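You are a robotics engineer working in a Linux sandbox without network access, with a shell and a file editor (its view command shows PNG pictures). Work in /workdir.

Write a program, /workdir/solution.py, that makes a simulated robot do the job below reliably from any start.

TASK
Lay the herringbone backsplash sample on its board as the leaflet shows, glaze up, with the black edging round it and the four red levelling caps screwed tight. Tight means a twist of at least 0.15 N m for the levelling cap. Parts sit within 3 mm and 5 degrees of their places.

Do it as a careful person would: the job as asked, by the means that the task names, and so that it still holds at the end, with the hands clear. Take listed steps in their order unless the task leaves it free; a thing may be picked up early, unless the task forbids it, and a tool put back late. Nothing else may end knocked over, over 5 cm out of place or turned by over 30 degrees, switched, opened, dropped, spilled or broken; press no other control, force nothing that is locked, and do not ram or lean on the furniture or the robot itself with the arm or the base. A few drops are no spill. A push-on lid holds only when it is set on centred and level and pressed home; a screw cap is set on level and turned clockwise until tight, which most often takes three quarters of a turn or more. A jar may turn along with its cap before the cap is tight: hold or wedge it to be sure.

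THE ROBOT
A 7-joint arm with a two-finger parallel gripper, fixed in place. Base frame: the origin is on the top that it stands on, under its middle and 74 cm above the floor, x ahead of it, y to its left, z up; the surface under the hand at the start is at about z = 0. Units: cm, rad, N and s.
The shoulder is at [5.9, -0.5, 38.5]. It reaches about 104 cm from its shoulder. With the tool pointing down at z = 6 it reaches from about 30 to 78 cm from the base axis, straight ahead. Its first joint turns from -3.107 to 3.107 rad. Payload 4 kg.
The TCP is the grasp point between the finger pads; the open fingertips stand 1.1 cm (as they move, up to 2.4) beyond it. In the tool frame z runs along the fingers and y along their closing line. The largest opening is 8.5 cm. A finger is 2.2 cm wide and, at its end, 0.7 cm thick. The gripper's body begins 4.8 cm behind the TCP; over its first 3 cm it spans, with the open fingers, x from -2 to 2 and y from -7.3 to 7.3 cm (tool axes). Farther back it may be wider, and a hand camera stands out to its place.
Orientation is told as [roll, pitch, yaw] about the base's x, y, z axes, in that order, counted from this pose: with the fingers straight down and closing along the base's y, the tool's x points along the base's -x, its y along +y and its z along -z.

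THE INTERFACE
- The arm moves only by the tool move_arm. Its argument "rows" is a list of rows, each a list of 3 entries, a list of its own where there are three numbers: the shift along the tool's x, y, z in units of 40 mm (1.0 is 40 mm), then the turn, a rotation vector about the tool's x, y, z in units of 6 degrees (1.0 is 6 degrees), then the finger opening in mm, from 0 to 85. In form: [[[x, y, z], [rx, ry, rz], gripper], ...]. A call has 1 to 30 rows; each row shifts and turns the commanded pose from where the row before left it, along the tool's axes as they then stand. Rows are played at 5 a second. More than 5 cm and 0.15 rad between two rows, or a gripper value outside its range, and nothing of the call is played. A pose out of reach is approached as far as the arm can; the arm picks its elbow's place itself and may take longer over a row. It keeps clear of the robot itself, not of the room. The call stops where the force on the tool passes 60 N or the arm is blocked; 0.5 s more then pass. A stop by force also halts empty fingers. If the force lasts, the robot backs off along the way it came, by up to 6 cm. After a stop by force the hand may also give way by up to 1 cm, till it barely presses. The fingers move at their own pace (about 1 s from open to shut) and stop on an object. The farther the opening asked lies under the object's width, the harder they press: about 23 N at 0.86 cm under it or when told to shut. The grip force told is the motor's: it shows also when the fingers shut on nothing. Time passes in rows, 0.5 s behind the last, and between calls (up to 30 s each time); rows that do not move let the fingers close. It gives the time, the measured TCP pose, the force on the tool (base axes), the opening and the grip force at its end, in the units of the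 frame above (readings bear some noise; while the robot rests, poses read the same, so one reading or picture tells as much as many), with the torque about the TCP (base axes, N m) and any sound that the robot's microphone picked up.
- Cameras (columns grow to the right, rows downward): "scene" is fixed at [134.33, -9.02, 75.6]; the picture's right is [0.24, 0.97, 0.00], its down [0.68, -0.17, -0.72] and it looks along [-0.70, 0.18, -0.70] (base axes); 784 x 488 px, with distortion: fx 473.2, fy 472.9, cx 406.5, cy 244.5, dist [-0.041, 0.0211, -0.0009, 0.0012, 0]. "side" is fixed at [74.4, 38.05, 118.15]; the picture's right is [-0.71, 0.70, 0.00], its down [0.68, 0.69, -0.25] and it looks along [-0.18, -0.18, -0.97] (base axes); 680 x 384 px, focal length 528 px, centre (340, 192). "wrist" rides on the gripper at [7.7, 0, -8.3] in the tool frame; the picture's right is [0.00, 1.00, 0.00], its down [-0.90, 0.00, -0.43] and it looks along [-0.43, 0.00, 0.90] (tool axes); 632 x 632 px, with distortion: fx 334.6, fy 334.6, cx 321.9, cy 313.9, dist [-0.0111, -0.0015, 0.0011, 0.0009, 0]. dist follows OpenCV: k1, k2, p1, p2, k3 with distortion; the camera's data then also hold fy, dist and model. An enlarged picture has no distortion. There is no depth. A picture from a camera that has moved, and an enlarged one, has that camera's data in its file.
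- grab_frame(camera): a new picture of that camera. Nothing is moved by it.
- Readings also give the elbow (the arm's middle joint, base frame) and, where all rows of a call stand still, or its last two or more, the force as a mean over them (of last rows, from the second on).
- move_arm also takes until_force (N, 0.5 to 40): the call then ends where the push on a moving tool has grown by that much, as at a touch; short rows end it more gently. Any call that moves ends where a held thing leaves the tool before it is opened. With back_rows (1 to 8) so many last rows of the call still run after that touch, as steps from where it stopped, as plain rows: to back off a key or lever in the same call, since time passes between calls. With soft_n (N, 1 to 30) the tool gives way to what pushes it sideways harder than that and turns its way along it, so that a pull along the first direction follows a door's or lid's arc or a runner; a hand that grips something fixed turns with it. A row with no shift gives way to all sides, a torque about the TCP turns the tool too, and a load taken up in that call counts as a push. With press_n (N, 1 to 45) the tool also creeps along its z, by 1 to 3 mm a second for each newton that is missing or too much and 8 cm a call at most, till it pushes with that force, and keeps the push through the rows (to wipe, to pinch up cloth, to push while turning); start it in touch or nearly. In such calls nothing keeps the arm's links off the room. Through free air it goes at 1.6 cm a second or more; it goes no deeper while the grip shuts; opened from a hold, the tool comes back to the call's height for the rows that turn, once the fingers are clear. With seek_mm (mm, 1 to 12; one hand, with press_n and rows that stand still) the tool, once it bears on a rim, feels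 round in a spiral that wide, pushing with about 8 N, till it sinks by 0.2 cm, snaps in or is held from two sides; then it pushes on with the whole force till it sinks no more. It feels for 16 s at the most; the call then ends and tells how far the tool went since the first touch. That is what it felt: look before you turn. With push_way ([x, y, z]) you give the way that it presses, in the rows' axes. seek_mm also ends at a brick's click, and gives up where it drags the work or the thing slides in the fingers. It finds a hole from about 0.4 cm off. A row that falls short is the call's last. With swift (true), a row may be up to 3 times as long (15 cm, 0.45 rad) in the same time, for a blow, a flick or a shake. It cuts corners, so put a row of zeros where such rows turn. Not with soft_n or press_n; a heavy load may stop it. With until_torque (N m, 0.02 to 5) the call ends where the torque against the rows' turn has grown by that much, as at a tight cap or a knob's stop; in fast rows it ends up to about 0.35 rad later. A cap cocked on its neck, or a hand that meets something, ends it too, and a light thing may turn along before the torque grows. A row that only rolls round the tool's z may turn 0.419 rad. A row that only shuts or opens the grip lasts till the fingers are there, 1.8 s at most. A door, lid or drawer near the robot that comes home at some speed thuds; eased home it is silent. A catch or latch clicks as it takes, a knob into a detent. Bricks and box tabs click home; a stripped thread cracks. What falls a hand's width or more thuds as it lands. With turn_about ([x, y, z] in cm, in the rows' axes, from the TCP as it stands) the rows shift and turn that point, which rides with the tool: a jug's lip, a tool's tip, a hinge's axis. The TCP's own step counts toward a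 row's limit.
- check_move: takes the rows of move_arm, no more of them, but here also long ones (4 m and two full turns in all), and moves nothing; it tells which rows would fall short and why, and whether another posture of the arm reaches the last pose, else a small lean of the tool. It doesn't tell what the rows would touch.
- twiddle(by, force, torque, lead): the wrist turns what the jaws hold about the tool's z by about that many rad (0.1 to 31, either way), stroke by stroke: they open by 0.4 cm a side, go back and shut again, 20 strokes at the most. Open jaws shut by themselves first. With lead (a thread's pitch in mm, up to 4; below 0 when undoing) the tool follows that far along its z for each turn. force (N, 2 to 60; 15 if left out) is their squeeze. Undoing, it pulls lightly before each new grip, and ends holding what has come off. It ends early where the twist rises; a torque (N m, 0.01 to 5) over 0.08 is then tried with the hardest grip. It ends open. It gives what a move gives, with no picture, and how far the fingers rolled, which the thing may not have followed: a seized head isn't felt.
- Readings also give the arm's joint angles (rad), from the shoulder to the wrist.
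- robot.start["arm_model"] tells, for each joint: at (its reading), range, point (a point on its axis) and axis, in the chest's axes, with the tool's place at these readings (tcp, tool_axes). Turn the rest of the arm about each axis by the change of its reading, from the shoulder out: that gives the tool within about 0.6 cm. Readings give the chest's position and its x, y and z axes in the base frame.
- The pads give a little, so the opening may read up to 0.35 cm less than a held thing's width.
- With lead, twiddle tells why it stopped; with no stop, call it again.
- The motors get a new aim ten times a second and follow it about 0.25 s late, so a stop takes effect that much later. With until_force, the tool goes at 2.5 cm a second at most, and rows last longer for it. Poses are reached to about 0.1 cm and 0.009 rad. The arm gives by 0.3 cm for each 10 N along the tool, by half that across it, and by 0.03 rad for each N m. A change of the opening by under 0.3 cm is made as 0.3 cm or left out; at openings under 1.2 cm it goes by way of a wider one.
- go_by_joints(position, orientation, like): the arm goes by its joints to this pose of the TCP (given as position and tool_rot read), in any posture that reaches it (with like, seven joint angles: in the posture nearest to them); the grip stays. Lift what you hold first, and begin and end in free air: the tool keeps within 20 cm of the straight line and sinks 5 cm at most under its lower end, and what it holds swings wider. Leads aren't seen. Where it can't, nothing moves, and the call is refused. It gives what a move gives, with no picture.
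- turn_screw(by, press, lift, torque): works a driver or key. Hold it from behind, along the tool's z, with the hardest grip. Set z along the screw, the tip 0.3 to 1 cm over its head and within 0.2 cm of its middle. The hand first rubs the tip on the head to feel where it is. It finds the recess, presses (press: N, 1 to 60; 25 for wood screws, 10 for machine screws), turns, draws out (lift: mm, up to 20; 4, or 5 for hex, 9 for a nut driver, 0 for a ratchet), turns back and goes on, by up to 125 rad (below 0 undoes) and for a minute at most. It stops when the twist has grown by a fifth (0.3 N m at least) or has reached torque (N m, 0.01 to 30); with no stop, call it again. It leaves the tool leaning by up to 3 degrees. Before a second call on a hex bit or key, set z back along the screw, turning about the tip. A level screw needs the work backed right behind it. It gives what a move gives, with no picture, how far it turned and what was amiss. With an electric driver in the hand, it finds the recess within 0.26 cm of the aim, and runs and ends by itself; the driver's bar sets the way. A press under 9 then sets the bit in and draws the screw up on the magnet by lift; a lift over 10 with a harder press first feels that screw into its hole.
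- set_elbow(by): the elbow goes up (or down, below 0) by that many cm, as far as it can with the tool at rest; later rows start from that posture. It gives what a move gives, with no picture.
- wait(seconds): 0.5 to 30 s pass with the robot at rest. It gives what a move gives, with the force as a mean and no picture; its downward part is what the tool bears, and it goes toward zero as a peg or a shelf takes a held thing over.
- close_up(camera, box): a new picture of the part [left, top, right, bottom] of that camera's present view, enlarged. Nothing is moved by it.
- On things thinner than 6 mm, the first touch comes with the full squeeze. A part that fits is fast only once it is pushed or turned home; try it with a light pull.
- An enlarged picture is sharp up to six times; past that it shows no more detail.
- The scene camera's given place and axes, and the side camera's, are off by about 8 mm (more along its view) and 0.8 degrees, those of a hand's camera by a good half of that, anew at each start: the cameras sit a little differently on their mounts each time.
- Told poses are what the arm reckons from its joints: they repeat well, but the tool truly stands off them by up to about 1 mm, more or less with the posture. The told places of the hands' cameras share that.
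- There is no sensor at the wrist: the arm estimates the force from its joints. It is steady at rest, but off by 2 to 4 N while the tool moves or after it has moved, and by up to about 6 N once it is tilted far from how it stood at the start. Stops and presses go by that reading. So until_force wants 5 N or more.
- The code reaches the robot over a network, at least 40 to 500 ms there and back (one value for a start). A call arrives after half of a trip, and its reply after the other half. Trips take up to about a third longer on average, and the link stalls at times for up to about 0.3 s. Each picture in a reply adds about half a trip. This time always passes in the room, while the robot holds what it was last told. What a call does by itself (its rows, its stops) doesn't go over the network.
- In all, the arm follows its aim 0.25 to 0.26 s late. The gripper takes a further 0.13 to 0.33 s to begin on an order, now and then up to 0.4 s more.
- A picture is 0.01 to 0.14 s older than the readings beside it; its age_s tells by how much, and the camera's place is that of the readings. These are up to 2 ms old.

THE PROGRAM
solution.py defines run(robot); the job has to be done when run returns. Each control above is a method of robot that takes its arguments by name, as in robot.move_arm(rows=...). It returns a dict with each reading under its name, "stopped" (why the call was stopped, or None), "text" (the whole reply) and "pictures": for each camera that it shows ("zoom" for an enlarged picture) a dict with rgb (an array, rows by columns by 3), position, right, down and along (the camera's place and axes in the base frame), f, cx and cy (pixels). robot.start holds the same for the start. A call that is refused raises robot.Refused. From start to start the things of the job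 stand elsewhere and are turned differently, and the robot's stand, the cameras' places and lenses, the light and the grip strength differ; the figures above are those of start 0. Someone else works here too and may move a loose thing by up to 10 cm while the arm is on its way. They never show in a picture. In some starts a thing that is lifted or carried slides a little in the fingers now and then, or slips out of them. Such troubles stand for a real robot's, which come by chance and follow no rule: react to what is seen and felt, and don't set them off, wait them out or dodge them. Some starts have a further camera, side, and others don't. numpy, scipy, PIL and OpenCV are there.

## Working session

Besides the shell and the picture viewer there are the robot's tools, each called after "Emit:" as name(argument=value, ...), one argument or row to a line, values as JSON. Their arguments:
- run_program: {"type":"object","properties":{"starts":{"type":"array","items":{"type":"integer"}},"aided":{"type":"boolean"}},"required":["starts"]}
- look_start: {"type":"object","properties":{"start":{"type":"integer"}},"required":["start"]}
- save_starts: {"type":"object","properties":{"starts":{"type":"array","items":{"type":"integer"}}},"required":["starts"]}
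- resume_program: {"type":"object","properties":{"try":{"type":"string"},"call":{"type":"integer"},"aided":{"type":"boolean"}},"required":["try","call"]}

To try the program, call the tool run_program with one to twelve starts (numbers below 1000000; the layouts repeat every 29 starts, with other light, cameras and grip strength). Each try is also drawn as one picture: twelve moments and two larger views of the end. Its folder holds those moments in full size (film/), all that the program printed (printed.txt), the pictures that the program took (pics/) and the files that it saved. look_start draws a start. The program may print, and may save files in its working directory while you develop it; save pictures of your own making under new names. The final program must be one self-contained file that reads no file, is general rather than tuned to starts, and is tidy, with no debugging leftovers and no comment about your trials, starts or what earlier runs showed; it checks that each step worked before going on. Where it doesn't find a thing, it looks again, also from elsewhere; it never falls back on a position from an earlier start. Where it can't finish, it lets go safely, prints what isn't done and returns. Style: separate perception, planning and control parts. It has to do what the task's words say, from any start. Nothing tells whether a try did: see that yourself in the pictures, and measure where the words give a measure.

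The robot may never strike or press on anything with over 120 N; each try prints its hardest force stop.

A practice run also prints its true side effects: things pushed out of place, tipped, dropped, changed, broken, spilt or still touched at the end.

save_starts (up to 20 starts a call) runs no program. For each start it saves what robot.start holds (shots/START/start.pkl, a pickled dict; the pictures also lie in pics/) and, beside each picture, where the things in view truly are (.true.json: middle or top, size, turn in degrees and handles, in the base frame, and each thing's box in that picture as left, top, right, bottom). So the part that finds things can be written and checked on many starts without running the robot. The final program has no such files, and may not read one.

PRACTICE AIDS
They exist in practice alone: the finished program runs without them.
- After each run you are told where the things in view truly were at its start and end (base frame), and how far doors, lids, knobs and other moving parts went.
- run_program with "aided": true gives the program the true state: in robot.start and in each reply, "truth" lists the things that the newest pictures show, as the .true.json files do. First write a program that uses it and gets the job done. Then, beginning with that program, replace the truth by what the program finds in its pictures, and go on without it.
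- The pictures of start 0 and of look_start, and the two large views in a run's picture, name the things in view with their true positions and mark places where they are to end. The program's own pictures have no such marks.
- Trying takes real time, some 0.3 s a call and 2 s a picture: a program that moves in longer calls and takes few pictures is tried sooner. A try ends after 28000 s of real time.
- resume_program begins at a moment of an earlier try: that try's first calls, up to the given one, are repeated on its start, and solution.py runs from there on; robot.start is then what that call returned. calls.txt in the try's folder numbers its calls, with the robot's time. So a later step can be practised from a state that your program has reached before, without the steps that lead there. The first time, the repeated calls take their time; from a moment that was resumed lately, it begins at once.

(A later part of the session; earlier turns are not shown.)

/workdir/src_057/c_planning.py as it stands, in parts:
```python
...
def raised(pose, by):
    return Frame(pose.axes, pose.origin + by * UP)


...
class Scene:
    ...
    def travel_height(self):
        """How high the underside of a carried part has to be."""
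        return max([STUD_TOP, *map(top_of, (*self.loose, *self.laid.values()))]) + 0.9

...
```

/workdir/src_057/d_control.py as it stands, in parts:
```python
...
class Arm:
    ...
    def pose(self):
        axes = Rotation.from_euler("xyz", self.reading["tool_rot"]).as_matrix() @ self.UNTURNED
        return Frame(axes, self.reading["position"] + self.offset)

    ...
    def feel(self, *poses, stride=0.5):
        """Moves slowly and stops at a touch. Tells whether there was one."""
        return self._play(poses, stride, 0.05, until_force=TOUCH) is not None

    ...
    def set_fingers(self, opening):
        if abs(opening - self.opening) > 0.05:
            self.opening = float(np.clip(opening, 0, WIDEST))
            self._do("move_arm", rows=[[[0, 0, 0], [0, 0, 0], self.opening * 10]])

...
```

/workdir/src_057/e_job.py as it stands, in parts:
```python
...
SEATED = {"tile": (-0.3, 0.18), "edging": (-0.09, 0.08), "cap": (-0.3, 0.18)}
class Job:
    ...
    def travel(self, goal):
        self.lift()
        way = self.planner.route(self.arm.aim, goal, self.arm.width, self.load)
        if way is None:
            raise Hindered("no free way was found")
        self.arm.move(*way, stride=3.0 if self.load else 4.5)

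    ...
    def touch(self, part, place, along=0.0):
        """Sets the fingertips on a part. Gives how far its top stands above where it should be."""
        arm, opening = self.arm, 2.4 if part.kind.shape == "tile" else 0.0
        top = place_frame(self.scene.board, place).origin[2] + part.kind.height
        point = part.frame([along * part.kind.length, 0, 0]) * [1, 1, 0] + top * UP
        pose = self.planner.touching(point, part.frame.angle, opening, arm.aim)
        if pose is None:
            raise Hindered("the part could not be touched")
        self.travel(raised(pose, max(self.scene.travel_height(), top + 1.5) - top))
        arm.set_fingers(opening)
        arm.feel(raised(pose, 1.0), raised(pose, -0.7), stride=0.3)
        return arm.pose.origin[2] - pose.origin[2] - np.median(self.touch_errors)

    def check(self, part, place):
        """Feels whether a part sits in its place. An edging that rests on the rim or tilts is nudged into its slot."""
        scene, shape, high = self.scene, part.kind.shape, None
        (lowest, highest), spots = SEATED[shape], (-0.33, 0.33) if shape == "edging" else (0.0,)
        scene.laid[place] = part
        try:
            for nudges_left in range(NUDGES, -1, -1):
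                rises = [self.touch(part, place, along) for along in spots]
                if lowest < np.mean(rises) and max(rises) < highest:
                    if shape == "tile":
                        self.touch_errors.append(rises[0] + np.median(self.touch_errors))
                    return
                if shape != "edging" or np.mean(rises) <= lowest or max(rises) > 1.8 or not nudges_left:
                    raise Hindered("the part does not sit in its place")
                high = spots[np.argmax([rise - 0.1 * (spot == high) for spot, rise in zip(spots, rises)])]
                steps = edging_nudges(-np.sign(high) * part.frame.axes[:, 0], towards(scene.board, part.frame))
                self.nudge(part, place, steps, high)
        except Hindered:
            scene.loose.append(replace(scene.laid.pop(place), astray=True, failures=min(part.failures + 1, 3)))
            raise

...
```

```bash
cd /workdir && grep -n "#15[6-9] \|#16[01] \|#29[7-9] \|#30[0-2] " runs/057_start3037/log.txt | cut -c1-150; grep -A8 "^#161\|^#302" runs/057_start3037/texts.txt | cut -c1-220; grep -h "= touch ->" runs/05[567]*/log.txt | awk '{v=$4; if (v>0.7) n++; t++} END{print n, t}'; grep -n "#3[89] \|#4[0-4] " runs/057_start3035/log.txt | cut -c1-150
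```

```text
309:   #156 move_ t261 <43.25 19.59 4.75 h0.77 p-0.00 r0.00> F[2.8, 0.7, 2.7] M-0.07 w4.87 q3 -0.07 q7 0.13  
310:   #157 move_ t262 <43.25 19.59 4.74 h0.77 p-0.00 r0.00> F[2.1, 0.4, 2.4] M-0.11 w5.80 q3 -0.07 q7 0.14  
313:    #158 move_ t263 <43.22 19.59 7.57 h0.77 p-0.00 r0.00> F[-1.2, -1.6, -0.1] M-0.13 w5.80 q3 -0.09 q7 0.14  
314:    #159 move_ t264 <43.20 19.57 7.50 h0.77 p-0.00 r0.00> F[-1.2, -1.6, -0.1] M-0.14 w5.80 q3 -0.08 q7 0.14  
315:    #160 move_ t265 <43.29 19.56 7.50 h0.77 p-0.00 r0.00> F[-0.2, -0.8, 0.2] M-0.13 w2.41 q3 -0.09 q7 0.14  
316:    #161 move_ t267 <43.25 19.54 6.17 h0.77 p-0.00 r0.00> F[1.1, 0.2, 1.8] M-0.04 w2.41 q3 -0.08 q7 0.14 stopped in row 7: the force on the tool c
610:   #297 move_ t493 <50.78 11.82 4.80 h0.77 p-0.00 r-0.00> F[2.3, -1.1, 4.0] M-0.06 w4.87 q3 -0.16 q7 0.24  
611:   #298 move_ t495 <50.73 11.80 4.78 h0.77 p-0.00 r-0.00> F[2.7, 2.2, 5.0] M-0.09 w5.80 q3 -0.16 q7 0.24  
614:    #299 move_ t496 <50.79 11.80 7.56 h0.77 p-0.00 r-0.01> F[0.8, 0.1, -0.1] M-0.18 w5.80 q3 -0.18 q7 0.25  
615:    #300 move_ t497 <50.78 11.80 7.52 h0.77 p-0.00 r-0.00> F[0.9, 0.4, -0.3] M-0.20 w5.80 q3 -0.18 q7 0.25  
616:    #301 move_ t498 <50.78 11.80 7.51 h0.77 p-0.00 r-0.00> F[1.0, 0.4, -0.2] M-0.20 w2.41 q3 -0.18 q7 0.25  
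617:    #302 move_ t500 <50.68 11.75 6.60 h0.77 p-0.00 r-0.00> F[-0.1, 0.0, 3.9] M-0.14 w2.41 q3 -0.17 q7 0.24 stopped in row 5: the force on the tool
#161 time: 267.3
position: [43.16, 19.51, 6.17]
tool_rot: [0.0, 0.0, -2.367]
contact_force: [1.1, 0.2, 1.8]
moment: [0.12, 0.13, -0.04]
gripper_width: 2.41
gripper_force: 0.1
joint angles: [0.428, 0.841, -0.077, 1.953, 0.166, 0.353, 0.14]
elbow: [34.79, 12.51, 66.6]
--
#302 time: 499.6
position: [50.59, 11.72, 6.6]
tool_rot: [0.004, -0.003, -2.374]
contact_force: [-0.1, 0.0, 3.9]
moment: [0.04, 0.06, -0.14]
gripper_width: 2.41
gripper_force: 0.1
joint angles: [0.143, 0.881, -0.173, 1.806, 0.302, 0.482, 0.244]
elbow: [38.1, 4.11, 65.38]
2 582
78:   #38 move_ t85 <78.14 2.53 7.55 h-0.75 p0.01 r0.00> F[-0.8, 1.4, 0.4] M0.03 w6.33 q3 0.29 q7 -0.72  
79:   #39 move_ t88 <78.14 2.50 2.42 h-0.75 p0.00 r0.00> F[-0.3, 0.1, 1.3] M0.01 w6.33 q3 0.28 q7 -0.73  
80:   #40 move_ t89 <78.15 2.49 2.45 h-0.75 p0.01 r0.00> F[-0.5, 0.2, 1.2] M0.02 w3.45 q3 0.28 q7 -0.73  
81:   #41 move_ t91 <78.15 2.49 2.44 h-0.75 p0.01 r0.00> F[-0.4, 0.2, 1.2] M0.02 w6.33 q3 0.28 q7 -0.73  
86:  #42 move_ t93 <78.14 2.57 7.61 h-0.75 p0.01 r0.00> F[-1.3, 1.5, -2.0] M0.01 w6.33 q3 0.28 q7 -0.72  
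87:  #43 move_ t95 <69.85 14.06 11.67 h-0.85 p0.01 r-0.00> F[-0.6, 0.8, -0.7] M0.03 w6.33 q3 0.29 q7 -0.92  
88:  #44 move_ t97 <69.86 14.17 11.76 h-0.85 p0.01 r-0.00> F[-0.7, 0.3, -0.9] M0.01 w8.52 q3 0.29 q7 -0.92  
```

```bash
cd /workdir && python3 - <<'E'
p='src/e_job.py'; s=open(p).read()
old=s[s.index("        self.travel(raised(pose, max(self.scene.travel_height(), top + 1.5) - top))"):s.index("    def check(self, part, place):")]
new='''        for _ in range(2):  # the force reading is rough, so a touch that comes early is tried again
            self.travel(raised(pose, max(self.scene.travel_height(), top + 1.5) - top))
            arm.set_fingers(opening)
            arm.feel(raised(pose, 1.0), raised(pose, -0.7), stride=0.3)
            rise = arm.pose.origin[2] - pose.origin[2] - np.median(self.touch_errors)
            if rise < SEATED[part.kind.shape][1]:
                break
        return rise

'''
s=s.replace(old,new); open(p,'w').write(s)
E
python3 dev/build.py
cat > dev/b.sh <<'E'
#!/bin/bash
# condensed anomalies of all runs with a prefix
cd /workdir; python3 dev/brief.py $(cd runs; ls -d $1_*) | grep -v "cap at.*: \(M \)*L twNone tw[0-9.]* tw[A-Za-z0-9.]* tw0\.[0-9]* -\?0\.0[0-9]* *$" | sed 's/SWEEP cal \[\[.*\], (/cal(/; s/a move was stopped: stopped in row [0-9]*: the held thing left the tool; th/slip/g; s/ \[[0-9.]*s\]//g; s/SLIP#[0-9]* !#[0-9]*\[slip\] PUTBACK !#[0-9]*\[slip\]/SLIP/g' | cut -c1-${2:-300}; cat runs/$1_*/printed.txt
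E
chmod +x dev/b.sh
```

```text
2478 lines
```

Emit:
run_program(
  starts=[3039,3040,3041,3042,3043,3044,3045,3046,3047,3048],
)

```text
start 3039: the program ran to its end; ended at 1204 s after 447 calls; force stops 0; side effects: none; picture: runs/058_start3039/film.png
truly, at the start (base frame, cm): tile sample board middle [49.5, 28.1, 2.1], turned 122.0 degrees; white half tile middle [40.2, 51.3, 0.5], turned 130.0 degrees; white tile middle [77.0, 16.1, 0.5], turned 138.0 degrees; white tile middle [85.4, 5.4, 0.5], turned -61.0 degrees; white tile middle [70.4, 11.6, 0.5], turned 136.0 degrees; white tile middle [77.8, 1.4, 0.5], turned 135.0 degrees; white half tile middle [32.3, 47.5, 0.5], turned 131.0 degrees; green tile middle [62.3, 4.4, 0.5], turned 155.0 degrees; green half tile middle [28.5, 39.1, 0.5], turned 133.0 degrees; green tile middle [75.1, -11.9, 0.5], turned 129.0 degrees; green tile middle [51.0, -13.6, 0.5], turned -83.0 degrees; green half tile middle [22.1, 33.9, 0.5], turned 129.0 degrees; green tile middle [64.1, -23.6, 0.5], turned 63.0 degrees; short black edging middle [20.8, 51.3, 0.8], turned 136.0 degrees; short black edging middle [12.7, 53.9, 0.8], turned 144.0 degrees; long black edging middle [12.4, 63.7, 0.8], turned -54.0 degrees
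truly, at the end (base frame, cm): tile sample board middle [49.6, 28.1, 2.1], turned 122.0 degrees; white half tile middle [57.2, 32.8, 2.1], turned 31.0 degrees; white tile middle [48.6, 21.1, 2.1], turned -148.0 degrees; white tile middle [44.7, 37.7, 2.1], turned 31.0 degrees; white tile middle [52.1, 36.0, 2.1], turned -148.0 degrees; white tile middle [56.1, 19.4, 2.1], turned -148.0 degrees; white half tile middle [43.5, 24.3, 2.1], turned 123.0 degrees; green tile middle [61.5, 26.0, 2.1], turned 121.0 degrees; green half tile middle [49.2, 15.1, 2.1], turned 122.0 degrees; green tile middle [54.1, 27.7, 2.1], turned 121.0 degrees; green tile middle [46.7, 29.4, 2.1], turned 123.0 degrees; green half tile middle [51.6, 42.0, 2.1], turned 121.0 degrees; green tile middle [39.3, 31.2, 2.1], turned 122.0 degrees; short black edging middle [57.8, 16.1, 2.4], turned 122.0 degrees; short black edging middle [42.7, 40.8, 2.4], turned 122.0 degrees; long black edging middle [40.4, 22.4, 2.4], turned -148.0 degrees

start 3040: the program ran to its end; ended at 1217 s after 463 calls; force stops 0; side effects: none; picture: runs/058_start3040/film.png
truly, at the start (base frame, cm): tile sample board middle [47.9, 28.9, 2.1], turned 44.0 degrees; white half tile middle [41.1, 49.9, 0.5], turned 112.0 degrees; white tile middle [70.7, 19.8, 0.5], turned 151.0 degrees; white tile middle [84.6, 9.8, 0.5], turned -3.0 degrees; white tile middle [58.0, -16.4, 0.5], turned 30.0 degrees; white tile middle [84.6, -5.1, 0.5], turned 131.0 degrees; white half tile middle [27.5, 66.5, 0.5], turned 44.0 degrees; green tile middle [60.9, 1.8, 0.5], turned -103.0 degrees; green half tile middle [27.2, 41.9, 0.5], turned 111.0 degrees; green tile middle [74.4, 3.6, 0.5], turned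 127.0 degrees; green tile middle [49.7, -12.3, 0.5], turned 48.0 degrees; green half tile middle [20.8, 36.6, 0.5], turned 123.0 degrees; green tile middle [72.6, -8.4, 0.5], turned 128.0 degrees; short black edging middle [22.5, 49.9, 0.8], turned 127.0 degrees; short black edging middle [16.2, 52.7, 0.8], turned 139.0 degrees; long black edging middle [13.4, 61.8, 0.8], turned -41.0 degrees
truly, at the end (base frame, cm): tile sample board middle [47.9, 28.9, 2.1], turned 44.0 degrees; white half tile middle [54.2, 22.4, 2.1], turned 134.0 degrees; white tile middle [40.8, 20.7, 2.1], turned 134.0 degrees; white tile middle [40.9, 28.3, 2.1], turned -46.0 degrees; white tile middle [56.2, 28.1, 2.1], turned -46.0 degrees; white tile middle [56.2, 35.8, 2.1], turned 134.0 degrees; white half tile middle [42.9, 34.1, 2.1], turned 43.0 degrees; green tile middle [48.6, 32.0, 2.1], turned -135.0 degrees; green half tile middle [35.1, 26.5, 2.1], turned 134.0 degrees; green tile middle [48.5, 24.4, 2.1], turned -136.0 degrees; green tile middle [48.7, 39.7, 2.1], turned 44.0 degrees; green half tile middle [61.9, 29.9, 2.1], turned 134.0 degrees; green tile middle [48.3, 16.8, 2.1], turned -136.0 degrees; short black edging middle [58.7, 38.5, 2.4], turned 44.0 degrees; short black edging middle [37.9, 18.4, 2.4], turned 44.0 degrees; long black edging middle [40.3, 36.7, 2.4], turned -46.0 degrees

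start 3041: the program ran to its end; ended at 1389 s after 564 calls; force stops 0; side effects: none; picture: runs/058_start3041/film.png
truly, at the start (base frame, cm): tile sample board middle [58.1, 20.5, 2.1], turned 139.0 degrees; white half tile middle [68.1, 36.6, 0.5], turned -48.0 degrees; white tile middle [86.0, 11.2, 0.5], turned 128.0 degrees; white tile middle [96.6, -2.2, 0.5], turned 149.0 degrees; white tile middle [78.8, 7.4, 0.5], turned 137.0 degrees; white tile middle [86.2, -6.7, 0.5], turned 127.0 degrees; white half tile middle [41.6, 42.4, 0.5], turned 72.0 degrees; green tile middle [75.1, 0.0, 0.5], turned 136.0 degrees; green half tile middle [51.0, 46.4, 0.5], turned 122.0 degrees; green tile middle [54.5, -18.9, 0.5], turned 3.0 degrees; green tile middle [68.9, -8.3, 0.5], turned 121.0 degrees; green half tile middle [35.7, 31.5, 0.5], turned -115.0 degrees; green tile middle [74.9, -22.3, 0.5], turned -135.0 degrees; short black edging middle [33.4, 45.3, 0.8], turned 128.0 degrees; short black edging middle [27.4, 50.5, 0.8], turned 137.0 degrees; long black edging middle [27.9, 55.9, 0.8], turned 135.0 degrees
truly, at the end (base frame, cm): tile sample board middle [58.1, 20.5, 2.1], turned 139.0 degrees; white half tile middle [53.4, 15.1, 2.1], turned -41.0 degrees; white tile middle [50.6, 28.3, 2.1], turned -131.0 degrees; white tile middle [59.3, 13.6, 2.1], turned -131.0 degrees; white tile middle [66.8, 14.1, 2.1], turned -131.0 degrees; white tile middle [58.2, 28.8, 2.1], turned -132.0 degrees; white half tile middle [64.1, 27.3, 2.1], turned 49.0 degrees; green tile middle [70.1, 22.0, 2.1], turned 139.0 degrees; green half tile middle [56.0, 34.4, 2.1], turned 139.0 degrees; green tile middle [62.5, 21.5, 2.1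], turned -42.0 degrees; green tile middle [55.0, 20.9, 2.1], turned 139.0 degrees; green half tile middle [61.5, 7.9, 2.1], turned -131.0 degrees; green tile middle [47.3, 20.5, 2.1], turned 138.0 degrees; short black edging middle [47.7, 30.5, 2.4], turned 139.0 degrees; short black edging middle [69.5, 11.6, 2.4], turned 139.0 degrees; long black edging middle [50.9, 12.4, 2.4], turned 49.0 degrees

start 3042: the program ran to its end; ended at 1287 s after 489 calls; force stops 0; side effects: none; picture: runs/058_start3042/film.png
truly, at the start (base frame, cm): tile sample board middle [50.1, 2.8, 2.1], turned 89.0 degrees; white half tile middle [58.7, 25.1, 0.5], turned 111.0 degrees; white tile middle [63.6, -21.0, 0.5], turned 94.0 degrees; white tile middle [64.6, -37.5, 0.5], turned 106.0 degrees; white tile middle [55.6, -21.7, 0.5], turned 93.0 degrees; white tile middle [55.3, -35.4, 0.5], turned 91.0 degrees; white half tile middle [50.1, 25.0, 0.5], turned 89.0 degrees; green tile middle [47.8, -20.5, 0.5], turned 88.0 degrees; green half tile middle [31.8, 35.5, 0.5], turned 119.0 degrees; green tile middle [26.7, -24.2, 0.5], turned -62.0 degrees; green tile middle [40.2, -26.5, 0.5], turned 98.0 degrees; green half tile middle [39.1, 26.2, 0.5], turned 80.0 degrees; green tile middle [28.4, -42.0, 0.5], turned 100.0 degrees; short black edging middle [58.7, 42.7, 0.8], turned 100.0 degrees; short black edging middle [59.5, 52.4, 0.8], turned -90.0 degrees; long black edging middle [30.8, 47.7, 0.8], turned -84.0 degrees
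truly, at the end (base frame, cm): tile sample board middle [50.1, 2.8, 2.1], turned 89.0 degrees; white half tile middle [59.2, 2.6, 2.1], turned 89.0 degrees; white tile middle [51.3, 13.5, 2.1], turned 179.0 degrees; white tile middle [50.8, -8.0, 2.1], turned 178.0 degrees; white tile middle [45.5, -2.5, 2.1], turned 179.0 degrees; white tile middle [56.6, 8.1, 2.1], turned 179.0 degrees; white half tile middle [42.9, 3.0, 2.1], turned 89.0 degrees; green tile middle [43.1, 11.1, 2.1], turned -91.0 degrees; green half tile middle [59.3, 13.4, 2.1], turned 90.0 degrees; green tile middle [59.0, -5.4, 2.1], turned -91.0 degrees; green tile middle [48.4, 5.5, 2.1], turned -91.0 degrees; green half tile middle [42.7, -7.9, 2.1], turned 90.0 degrees; green tile middle [53.7, 0.1, 2.1], turned -91.0 degrees; short black edging middle [50.5, -11.7, 2.4], turned 89.0 degrees; short black edging middle [51.1, 17.2, 2.4], turned -91.0 degrees; long black edging middle [39.2, 3.0, 2.4], turned -1.0 degrees

start 3043: the program ran to its end; ended at 1150 s after 441 calls; force stops 0; side effects: none; picture: runs/058_start3043/film.png
truly, at the start (base frame, cm): tile sample board middle [48.6, 6.4, 2.1], turned 92.0 degrees; white half tile middle [66.7, 34.2, 0.5], turned -104.0 degrees; white tile middle [68.5, -12.0, 0.5], turned -77.0 degrees; white tile middle [65.4, -38.1, 0.5], turned 85.0 degrees; white tile middle [57.8, -20.8, 0.5], turned -125.0 degrees; white tile middle [58.3, -37.0, 0.5], turned 90.0 degrees; white half tile middle [66.0, 15.6, 0.5], turned 97.0 degrees; green tile middle [46.4, -22.4, 0.5], turned 88.0 degrees; green half tile middle [32.2, 35.8, 0.5], turned -175.0 degrees; green tile middle [45.8, -38.7, 0.5], turned 23.0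 degrees; green tile middle [39.0, -23.1, 0.5], turned 81.0 degrees; green half tile middle [40.8, 27.3, 0.5], turned -80.0 degrees; green tile middle [25.9, -35.1, 0.5], turned 179.0 degrees; short black edging middle [52.4, 40.9, 0.8], turned 89.0 degrees; short black edging middle [52.0, 45.5, 0.8], turned 98.0 degrees; long black edging middle [54.1, 53.9, 0.8], turned -98.0 degrees
truly, at the end (base frame, cm): tile sample board middle [48.6, 6.4, 2.1], turned 92.0 degrees; white half tile middle [41.4, 6.1, 2.1], turned -88.0 degrees; white tile middle [44.4, 0.8, 2.1], turned 3.0 degrees; white tile middle [54.7, 12.0, 2.1], turned -178.0 degrees; white tile middle [49.1, 17.2, 2.1], turned -178.0 degrees; white tile middle [50.0, -4.4, 2.1], turned -178.0 degrees; white half tile middle [57.7, 6.7, 2.1], turned 92.0 degrees; green tile middle [52.4, 3.7, 2.1], turned -88.0 degrees; green half tile middle [41.8, -4.7, 2.1], turned -178.0 degrees; green tile middle [57.9, -1.4, 2.1], turned -88.0 degrees; green tile middle [41.1, 14.2, 2.1], turned -88.0 degrees; green half tile middle [57.2, 17.5, 2.1], turned -87.0 degrees; green tile middle [46.8, 8.9, 2.1], turned -87.0 degrees; short black edging middle [48.7, 20.8, 2.4], turned 92.0 degrees; short black edging middle [49.9, -8.0, 2.4], turned 92.0 degrees; long black edging middle [37.8, 5.9, 2.4], turned 2.0 degrees

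start 3044: the program ran to its end; ended at 1285 s after 515 calls; force stops 0; side effects: none; picture: runs/058_start3044/film.png
truly, at the start (base frame, cm): tile sample board middle [55.9, 22.4, 2.1], turned 132.0 degrees; white half tile middle [48.5, 50.1, 0.5], turned 150.0 degrees; white tile middle [85.1, 13.5, 0.5], turned 152.0 degrees; white tile middle [94.8, 4.0, 0.5], turned -21.0 degrees; white tile middle [77.3, 6.4, 0.5], turned 145.0 degrees; white tile middle [90.9, -5.4, 0.5], turned 137.0 degrees; white half tile middle [44.3, 43.3, 0.5], turned 140.0 degrees; green tile middle [69.2, 1.5, 0.5], turned -52.0 degrees; green half tile middle [36.3, 40.2, 0.5], turned 0.0 degrees; green tile middle [82.8, -8.6, 0.5], turned 150.0 degrees; green tile middle [62.9, -12.7, 0.5], turned -70.0 degrees; green half tile middle [30.7, 31.0, 0.5], turned 143.0 degrees; green tile middle [73.6, -23.0, 0.5], turned 31.0 degrees; short black edging middle [35.1, 49.8, 0.8], turned 135.0 degrees; short black edging middle [17.0, 34.7, 0.8], turned 118.0 degrees; long black edging middle [26.7, 54.0, 0.8], turned 135.0 degrees
truly, at the end (base frame, cm): tile sample board middle [55.9, 22.4, 2.1], turned 132.0 degrees; white half tile middle [50.6, 17.6, 2.1], turned 133.0 degrees; white tile middle [56.9, 30.6, 2.1], turned -138.0 degrees; white tile middle [49.3, 31.0, 2.1], turned 42.0 degrees; white tile middle [63.9, 15.0, 2.1], turned -138.0 degrees; white tile middle [56.2, 15.4, 2.1], turned -138.0 degrees; white half tile middle [62.6, 28.5, 2.1], turned 133.0 degrees; green tile middle [68.1, 22.5, 2.1], turned -48.0 degrees; green half tile middle [57.9, 9.6, 2.1], turned -48.0 degrees; green tile middle [45.2, 23.6, 2.1], turned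 133.0 degrees; green tile middle [52.8, 23.2, 2.1], turned -47.0 degrees; green half tile middle [55.3, 36.5, 2.1], turned 133.0 degrees; green tile middle [60.4, 22.9, 2.1], turned -48.0 degrees; short black edging middle [66.1, 12.2, 2.4], turned 133.0 degrees; short black edging middle [46.7, 33.5, 2.4], turned 132.0 degrees; long black edging middle [47.9, 15.1, 2.4], turned 42.0 degrees

start 3045: the program ran to its end; ended at 1322 s after 537 calls; force stops 0; side effects: none; picture: runs/058_start3045/film.png
truly, at the start (base frame, cm): tile sample board middle [53.0, 16.8, 2.1], turned 139.0 degrees; white half tile middle [42.7, 46.8, 0.5], turned -48.0 degrees; white tile middle [84.6, 12.1, 0.5], turned -37.0 degrees; white tile middle [94.7, -3.3, 0.5], turned -30.0 degrees; white tile middle [75.7, 4.0, 0.5], turned 119.0 degrees; white tile middle [86.8, -7.9, 0.5], turned 136.0 degrees; white half tile middle [35.4, 32.6, 0.5], turned -53.0 degrees; green tile middle [69.4, -3.2, 0.5], turned 145.0 degrees; green half tile middle [35.1, 42.9, 0.5], turned -54.0 degrees; green tile middle [82.7, -14.8, 0.5], turned 143.0 degrees; green tile middle [63.9, -11.5, 0.5], turned 145.0 degrees; green half tile middle [26.8, 21.4, 0.5], turned 145.0 degrees; green tile middle [64.6, -26.6, 0.5], turned 125.0 degrees; short black edging middle [29.6, 45.3, 0.8], turned 132.0 degrees; short black edging middle [25.4, 49.6, 0.8], turned 135.0 degrees; long black edging middle [10.3, 44.3, 0.8], turned -58.0 degrees
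truly, at the end (base frame, cm): tile sample board middle [53.0, 16.9, 2.1], turned 139.0 degrees; white half tile middle [59.0, 23.7, 2.1], turned -41.0 degrees; white tile middle [53.0, 25.2, 2.1], turned 49.0 degrees; white tile middle [45.4, 24.7, 2.1], turned 49.0 degrees; white tile middle [61.7, 10.5, 2.1], turned -131.0 degrees; white tile middle [54.1, 10.0, 2.1], turned -131.0 degrees; white half tile middle [48.2, 11.5, 2.1], turned -41.0 degrees; green tile middle [65.0, 18.3, 2.1], turned 139.0 degrees; green half tile middle [50.7, 30.8, 2.1], turned -40.0 degrees; green tile middle [42.2, 16.8, 2.1], turned 139.0 degrees; green tile middle [49.8, 17.3, 2.1], turned 138.0 degrees; green half tile middle [56.4, 4.4, 2.1], turned 139.0 degrees; green tile middle [57.4, 17.8, 2.1], turned 138.0 degrees; short black edging middle [64.4, 8.0, 2.4], turned 139.0 degrees; short black edging middle [42.5, 26.8, 2.4], turned 139.0 degrees; long black edging middle [45.8, 8.7, 2.4], turned -131.0 degrees

start 3046: the program ran to its end; ended at 1314 s after 521 calls; force stops 0; side effects: none; picture: runs/058_start3046/film.png
truly, at the start (base frame, cm): tile sample board middle [55.8, 21.4, 2.1], turned 139.0 degrees; white half tile middle [28.9, 65.1, 0.5], turned 120.0 degrees; white tile middle [83.5, 16.3, 0.5], turned -143.0 degrees; white tile middle [97.7, 2.1, 0.5], turned 47.0 degrees; white tile middle [77.4, 7.4, 0.5], turned 134.0 degrees; white tile middle [86.0, -1.4, 0.5], turned 136.0 degrees; white half tile middle [46.1, 42.1, 0.5], turned 140.0 degrees; green tile middle [71.5, -0.3, 0.5], turned 120.0 degrees; green half tile middle [40.0, 35.7, 0.5], turned 126.0 degrees; green tile middle [83.0, -11.2, 0.5], turned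 120.0 degrees; green tile middle [61.6, -14.9, 0.5], turned -98.0 degrees; green half tile middle [32.8, 31.2, 0.5], turned 105.0 degrees; green tile middle [71.4, -24.1, 0.5], turned -84.0 degrees; short black edging middle [26.4, 40.9, 0.8], turned 140.0 degrees; short black edging middle [29.8, 50.8, 0.8], turned 135.0 degrees; long black edging middle [26.7, 54.0, 0.8], turned 135.0 degrees
truly, at the end (base frame, cm): tile sample board middle [55.8, 21.4, 2.1], turned 139.0 degrees; white half tile middle [51.0, 16.0, 2.1], turned 138.0 degrees; white tile middle [56.0, 29.7, 2.1], turned -131.0 degrees; white tile middle [48.3, 29.2, 2.1], turned 49.0 degrees; white tile middle [64.5, 15.0, 2.1], turned -132.0 degrees; white tile middle [56.9, 14.5, 2.1], turned -131.0 degrees; white half tile middle [61.8, 28.2, 2.1], turned 140.0 degrees; green tile middle [67.9, 22.8, 2.1], turned 139.0 degrees; green half tile middle [53.6, 35.3, 2.1], turned 139.0 degrees; green tile middle [45.0, 21.4, 2.1], turned 138.0 degrees; green tile middle [52.6, 21.8, 2.1], turned -41.0 degrees; green half tile middle [59.2, 8.9, 2.1], turned 49.0 degrees; green tile middle [60.2, 22.4, 2.1], turned -41.0 degrees; short black edging middle [67.1, 12.5, 2.4], turned 139.0 degrees; short black edging middle [45.4, 31.4, 2.4], turned 139.0 degrees; long black edging middle [48.6, 13.2, 2.4], turned 49.0 degrees

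start 3047: the program ran to its end; ended at 1371 s after 521 calls; force stops 0; side effects: none; picture: runs/058_start3047/film.png
truly, at the start (base frame, cm): tile sample board middle [50.0, -20.5, 2.1], turned 96.0 degrees; white half tile middle [67.5, 9.4, 0.5], turned -156.0 degrees; white tile middle [66.3, -46.2, 0.5], turned 100.0 degrees; white tile middle [64.3, -59.8, 0.5], turned 100.0 degrees; white tile middle [55.6, -46.1, 0.5], turned 83.0 degrees; white tile middle [56.7, -62.4, 0.5], turned 86.0 degrees; white half tile middle [40.9, 9.6, 0.5], turned 7.0 degrees; green tile middle [48.4, -45.7, 0.5], turned 90.0 degrees; green half tile middle [31.5, 12.0, 0.5], turned 38.0 degrees; green tile middle [41.9, -60.8, 0.5], turned 95.0 degrees; green tile middle [39.5, -45.5, 0.5], turned 121.0 degrees; green half tile middle [30.5, 0.8, 0.5], turned 124.0 degrees; green tile middle [24.9, -59.4, 0.5], turned -104.0 degrees; short black edging middle [52.0, 15.3, 0.8], turned 90.0 degrees; short black edging middle [48.6, 23.3, 0.8], turned 88.0 degrees; long black edging middle [50.6, 27.4, 0.8], turned -92.0 degrees
truly, at the end (base frame, cm): tile sample board middle [50.0, -20.4, 2.1], turned 96.0 degrees; white half tile middle [42.9, -21.2, 2.1], turned -175.0 degrees; white tile middle [55.8, -14.4, 2.1], turned -174.0 degrees; white tile middle [49.9, -9.6, 2.1], turned -174.0 degrees; white tile middle [52.1, -31.0, 2.1], turned -173.0 degrees; white tile middle [46.2, -26.2, 2.1], turned -174.0 degrees; white half tile middle [59.1, -19.5, 2.1], turned 6.0 degrees; green tile middle [42.1, -13.1, 2.1], turned 96.0 degrees; green half tile middle [57.9, -8.7, 2.1], turned 6.0 degrees; green tile middle [53.9, -22.7,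 2.1], turned 96.0 degrees; green tile middle [59.9, -27.5, 2.1], turned 96.0 degrees; green half tile middle [44.1, -31.9, 2.1], turned 97.0 degrees; green tile middle [48.0, -17.8, 2.1], turned -84.0 degrees; short black edging middle [52.3, -34.7, 2.4], turned 96.0 degrees; short black edging middle [49.2, -6.0, 2.4], turned 96.0 degrees; long black edging middle [39.3, -21.6, 2.4], turned -174.0 degrees

start 3048: the program ran to its end; ended at 1409 s after 501 calls; force stops 0; side effects: none; picture: runs/058_start3048/film.png
truly, at the start (base frame, cm): tile sample board middle [53.8, 18.4, 2.1], turned 135.0 degrees; white half tile middle [58.7, 38.9, 0.5], turned -51.0 degrees; white tile middle [80.5, 12.1, 0.5], turned 155.0 degrees; white tile middle [93.0, -1.0, 0.5], turned 40.0 degrees; white tile middle [77.2, 2.5, 0.5], turned 146.0 degrees; white tile middle [91.0, -14.0, 0.5], turned 134.0 degrees; white half tile middle [46.0, 40.2, 0.5], turned 108.0 degrees; green tile middle [67.0, -5.3, 0.5], turned 160.0 degrees; green half tile middle [13.4, 51.2, 0.5], turned 94.0 degrees; green tile middle [85.2, -23.7, 0.5], turned -138.0 degrees; green tile middle [67.5, -27.3, 0.5], turned 156.0 degrees; green half tile middle [18.6, 28.0, 0.5], turned -50.0 degrees; green tile middle [78.6, -11.6, 0.5], turned 141.0 degrees; short black edging middle [30.6, 40.1, 0.8], turned 127.0 degrees; short black edging middle [28.0, 48.1, 0.8], turned 137.0 degrees; long black edging middle [23.1, 50.4, 0.8], turned 135.0 degrees
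truly, at the end (base frame, cm): tile sample board middle [53.8, 18.4, 2.1], turned 135.0 degrees; white half tile middle [60.2, 24.8, 2.1], turned -45.0 degrees; white tile middle [54.4, 26.7, 2.1], turned -135.0 degrees; white tile middle [54.5, 11.5, 2.1], turned 45.0 degrees; white tile middle [62.1, 11.5, 2.1], turned -135.0 degrees; white tile middle [46.8, 26.8, 2.1], turned -135.0 degrees; white half tile middle [48.7, 13.3, 2.1], turned 134.0 degrees; green tile middle [58.3, 19.1, 2.1], turned 135.0 degrees; green half tile middle [52.6, 32.4, 2.1], turned 135.0 degrees; green tile middle [43.0, 19.1, 2.1], turned 135.0 degrees; green tile middle [65.9, 19.1, 2.1], turned 134.0 degrees; green half tile middle [56.4, 5.7, 2.1], turned -46.0 degrees; green tile middle [50.6, 19.1, 2.1], turned 135.0 degrees; short black edging middle [44.1, 29.2, 2.4], turned 135.0 degrees; short black edging middle [64.5, 8.8, 2.4], turned 135.0 degrees; long black edging middle [46.1, 10.8, 2.4], turned 45.0 degrees
```

```bash
cd /workdir && cat dev/b.sh && bash dev/b.sh 058 2>&1 | head -80; wc -l src/*; cat dev/build.py
```

```text
#!/bin/bash
# condensed anomalies of all runs with a prefix
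cd /workdir; python3 dev/brief.py $(cd runs; ls -d $1_*) | grep -v "cap at.*: \(M \)*L twNone tw[0-9.]* tw[A-Za-z0-9.]* tw0\.[0-9]* -\?0\.0[0-9]* *$" | sed 's/SWEEP cal \[\[.*\], (/cal(/; s/a move was stopped: stopped in row [0-9]*: the held thing left the tool; th/slip/g; s/ \[[0-9.]*s\]//g; s/SLIP#[0-9]* !#[0-9]*\[slip\] PUTBACK !#[0-9]*\[slip\]/SLIP/g' | cut -c1-${2:-300}; cat runs/$1_*/printed.txt
== 058_start3039 t1204 cal(50.36 28.65 0.00|121.7), 357] 
== 058_start3040 t1217 cal(48.58 28.24 0.00|44.2), 355] 
== 058_start3041 t1389 cal(58.74 21.24 -0.00|138.7), 324] 
#82 t162 white half tile at (0.0, -8.1): L !#90[the fingers met something beside the part] L -0.01 
#146 t271 white tile at (10.8, 0.0): M S {new white tile(76.67 5.81 0.00)} {gone white tile(75.53 5.21 0.00)} L 0.030 
#189 t348 white half tile at (0.0, 8.1): {new white half tile(65.09 36.59 -0.00)} {gone white half tile(68.05 36.58 -0.00)} L -0.01 
#325 t566 long edging at (0.0, 11.8): L 0.499 0.079 NUDGE#361 0.469 -0.00 -0.03 
#382 t644 short edging at (-14.4, 0.2): L 0.059 0.489 NUDGE#418 0.469 -0.04 -0.07 
== 058_start3042 t1287 cal(51.08 2.67 0.00|88.8), 317] 
#257 t460 long edging at (0.0, 11.8): L 0.479 0.069 NUDGE#291 0.479 -0.03 -0.03 
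#423 t946 cap at (-8.1, -5.4): L twNone tw6.49 twNone tw1.04 0.009 
== 058_start3043 t1150 cal(49.52 6.32 0.00|92.2), 295] 
#122 t210 white half tile at (0.0, 8.1): L SLIP TRACE#132 stray (66.57 34.23 0.00|164.2) L 0.020 
== 058_start3044 t1285 cal(56.69 23.05 -0.00|132.4), 348] 
#299 t512 long edging at (0.0, 11.8): L 0.509 0.099 NUDGE#331 0.499 -0.01 -0.00 
== 058_start3045 t1322 cal(53.69 17.59 -0.00|139.0), 321] 
#29 t53 white tile at (-10.8, 0.0): L SLIP#38 !#38[a move was stopped: stopped in row 11: the held thing left the tool; t] PUTBACK !#39[a move was stopped: stopped in row 11: the held thing left the tool; t] TRACE#39 stray (67.96 7.45 1.69|4.7 lean0.256) L 0.017 
#133 t242 white tile at (10.8, 0.0): S L SLIP TRACE#156 stray (62.00 11.62 2.64|4.8 lean0.029) L -0.01 
#352 t576 short edging at (-14.4, 0.2): L SLIP TRACE#363 stray (29.64 45.47 -0.00|42.0) L -0.04 -0.02 
== 058_start3046 t1314 cal(56.32 22.04 0.00|138.8), 333] 
#122 t224 white tile at (10.8, 0.0): S {new white tile(75.95 10.47 -0.00)} {gone white tile(75.09 11.02 0.00)} L -0.03 
#324 t558 short edging at (-14.4, 0.2): L SLIP TRACE#334 stray (26.31 40.88 0.00|50.0) L -0.04 -0.02 
== 058_start3047 t1370 cal(51.08 -20.42 -0.00|96.1), 309] 
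#89 t171 white tile at (-5.4, 5.4): S L SLIP TRACE#107 stray (55.47 -49.60 -0.00|85.2) L -0.01 
#192 t352 green tile at (-2.7, -2.7): L SLIP TRACE#204 stray (41.93 -60.86 -0.00|95.5) L SLIP#219 !#219[the part slipped out] PUTBACK !#220[the part slipped out] TRACE#220 stray (53.99 -22.74 1.62|95.9 lean0.075) NUDGE#225 -0.01 0.015 
#317 t567 long edging at (0.0, 11.8): L 0.059 0.449 NUDGE#344 0.459 -0.01 -0.04 
== 058_start3048 t1408 cal(54.52 19.24 -0.00|135.0), 338] 
#411 t882 cap at (8.1, 5.4): {new levelling cap(31.38 17.79 -0.00)} {gone levelling cap(31.40 17.80 -0.00)} L twNone tw5.95 twNone tw0.03 0.009 
   256 src/a_kit.py
   805 src/b_perception.py
   620 src/c_planning.py
   210 src/d_control.py
   502 src/e_job.py
  2393 total
"""python3 dev/build.py [final] -> solution.py"""
import sys,glob
src='\n\n'.join(open(f).read().rstrip('\n')+'\n' for f in sorted(glob.glob('/workdir/src/*.py')))
if 'final' not in sys.argv:
    import os
    src+='\n\n'+open('/workdir/dev/shim.py').read()
open('/workdir/solution.py','w').write(src)
print(len(src.splitlines()),'lines')
```

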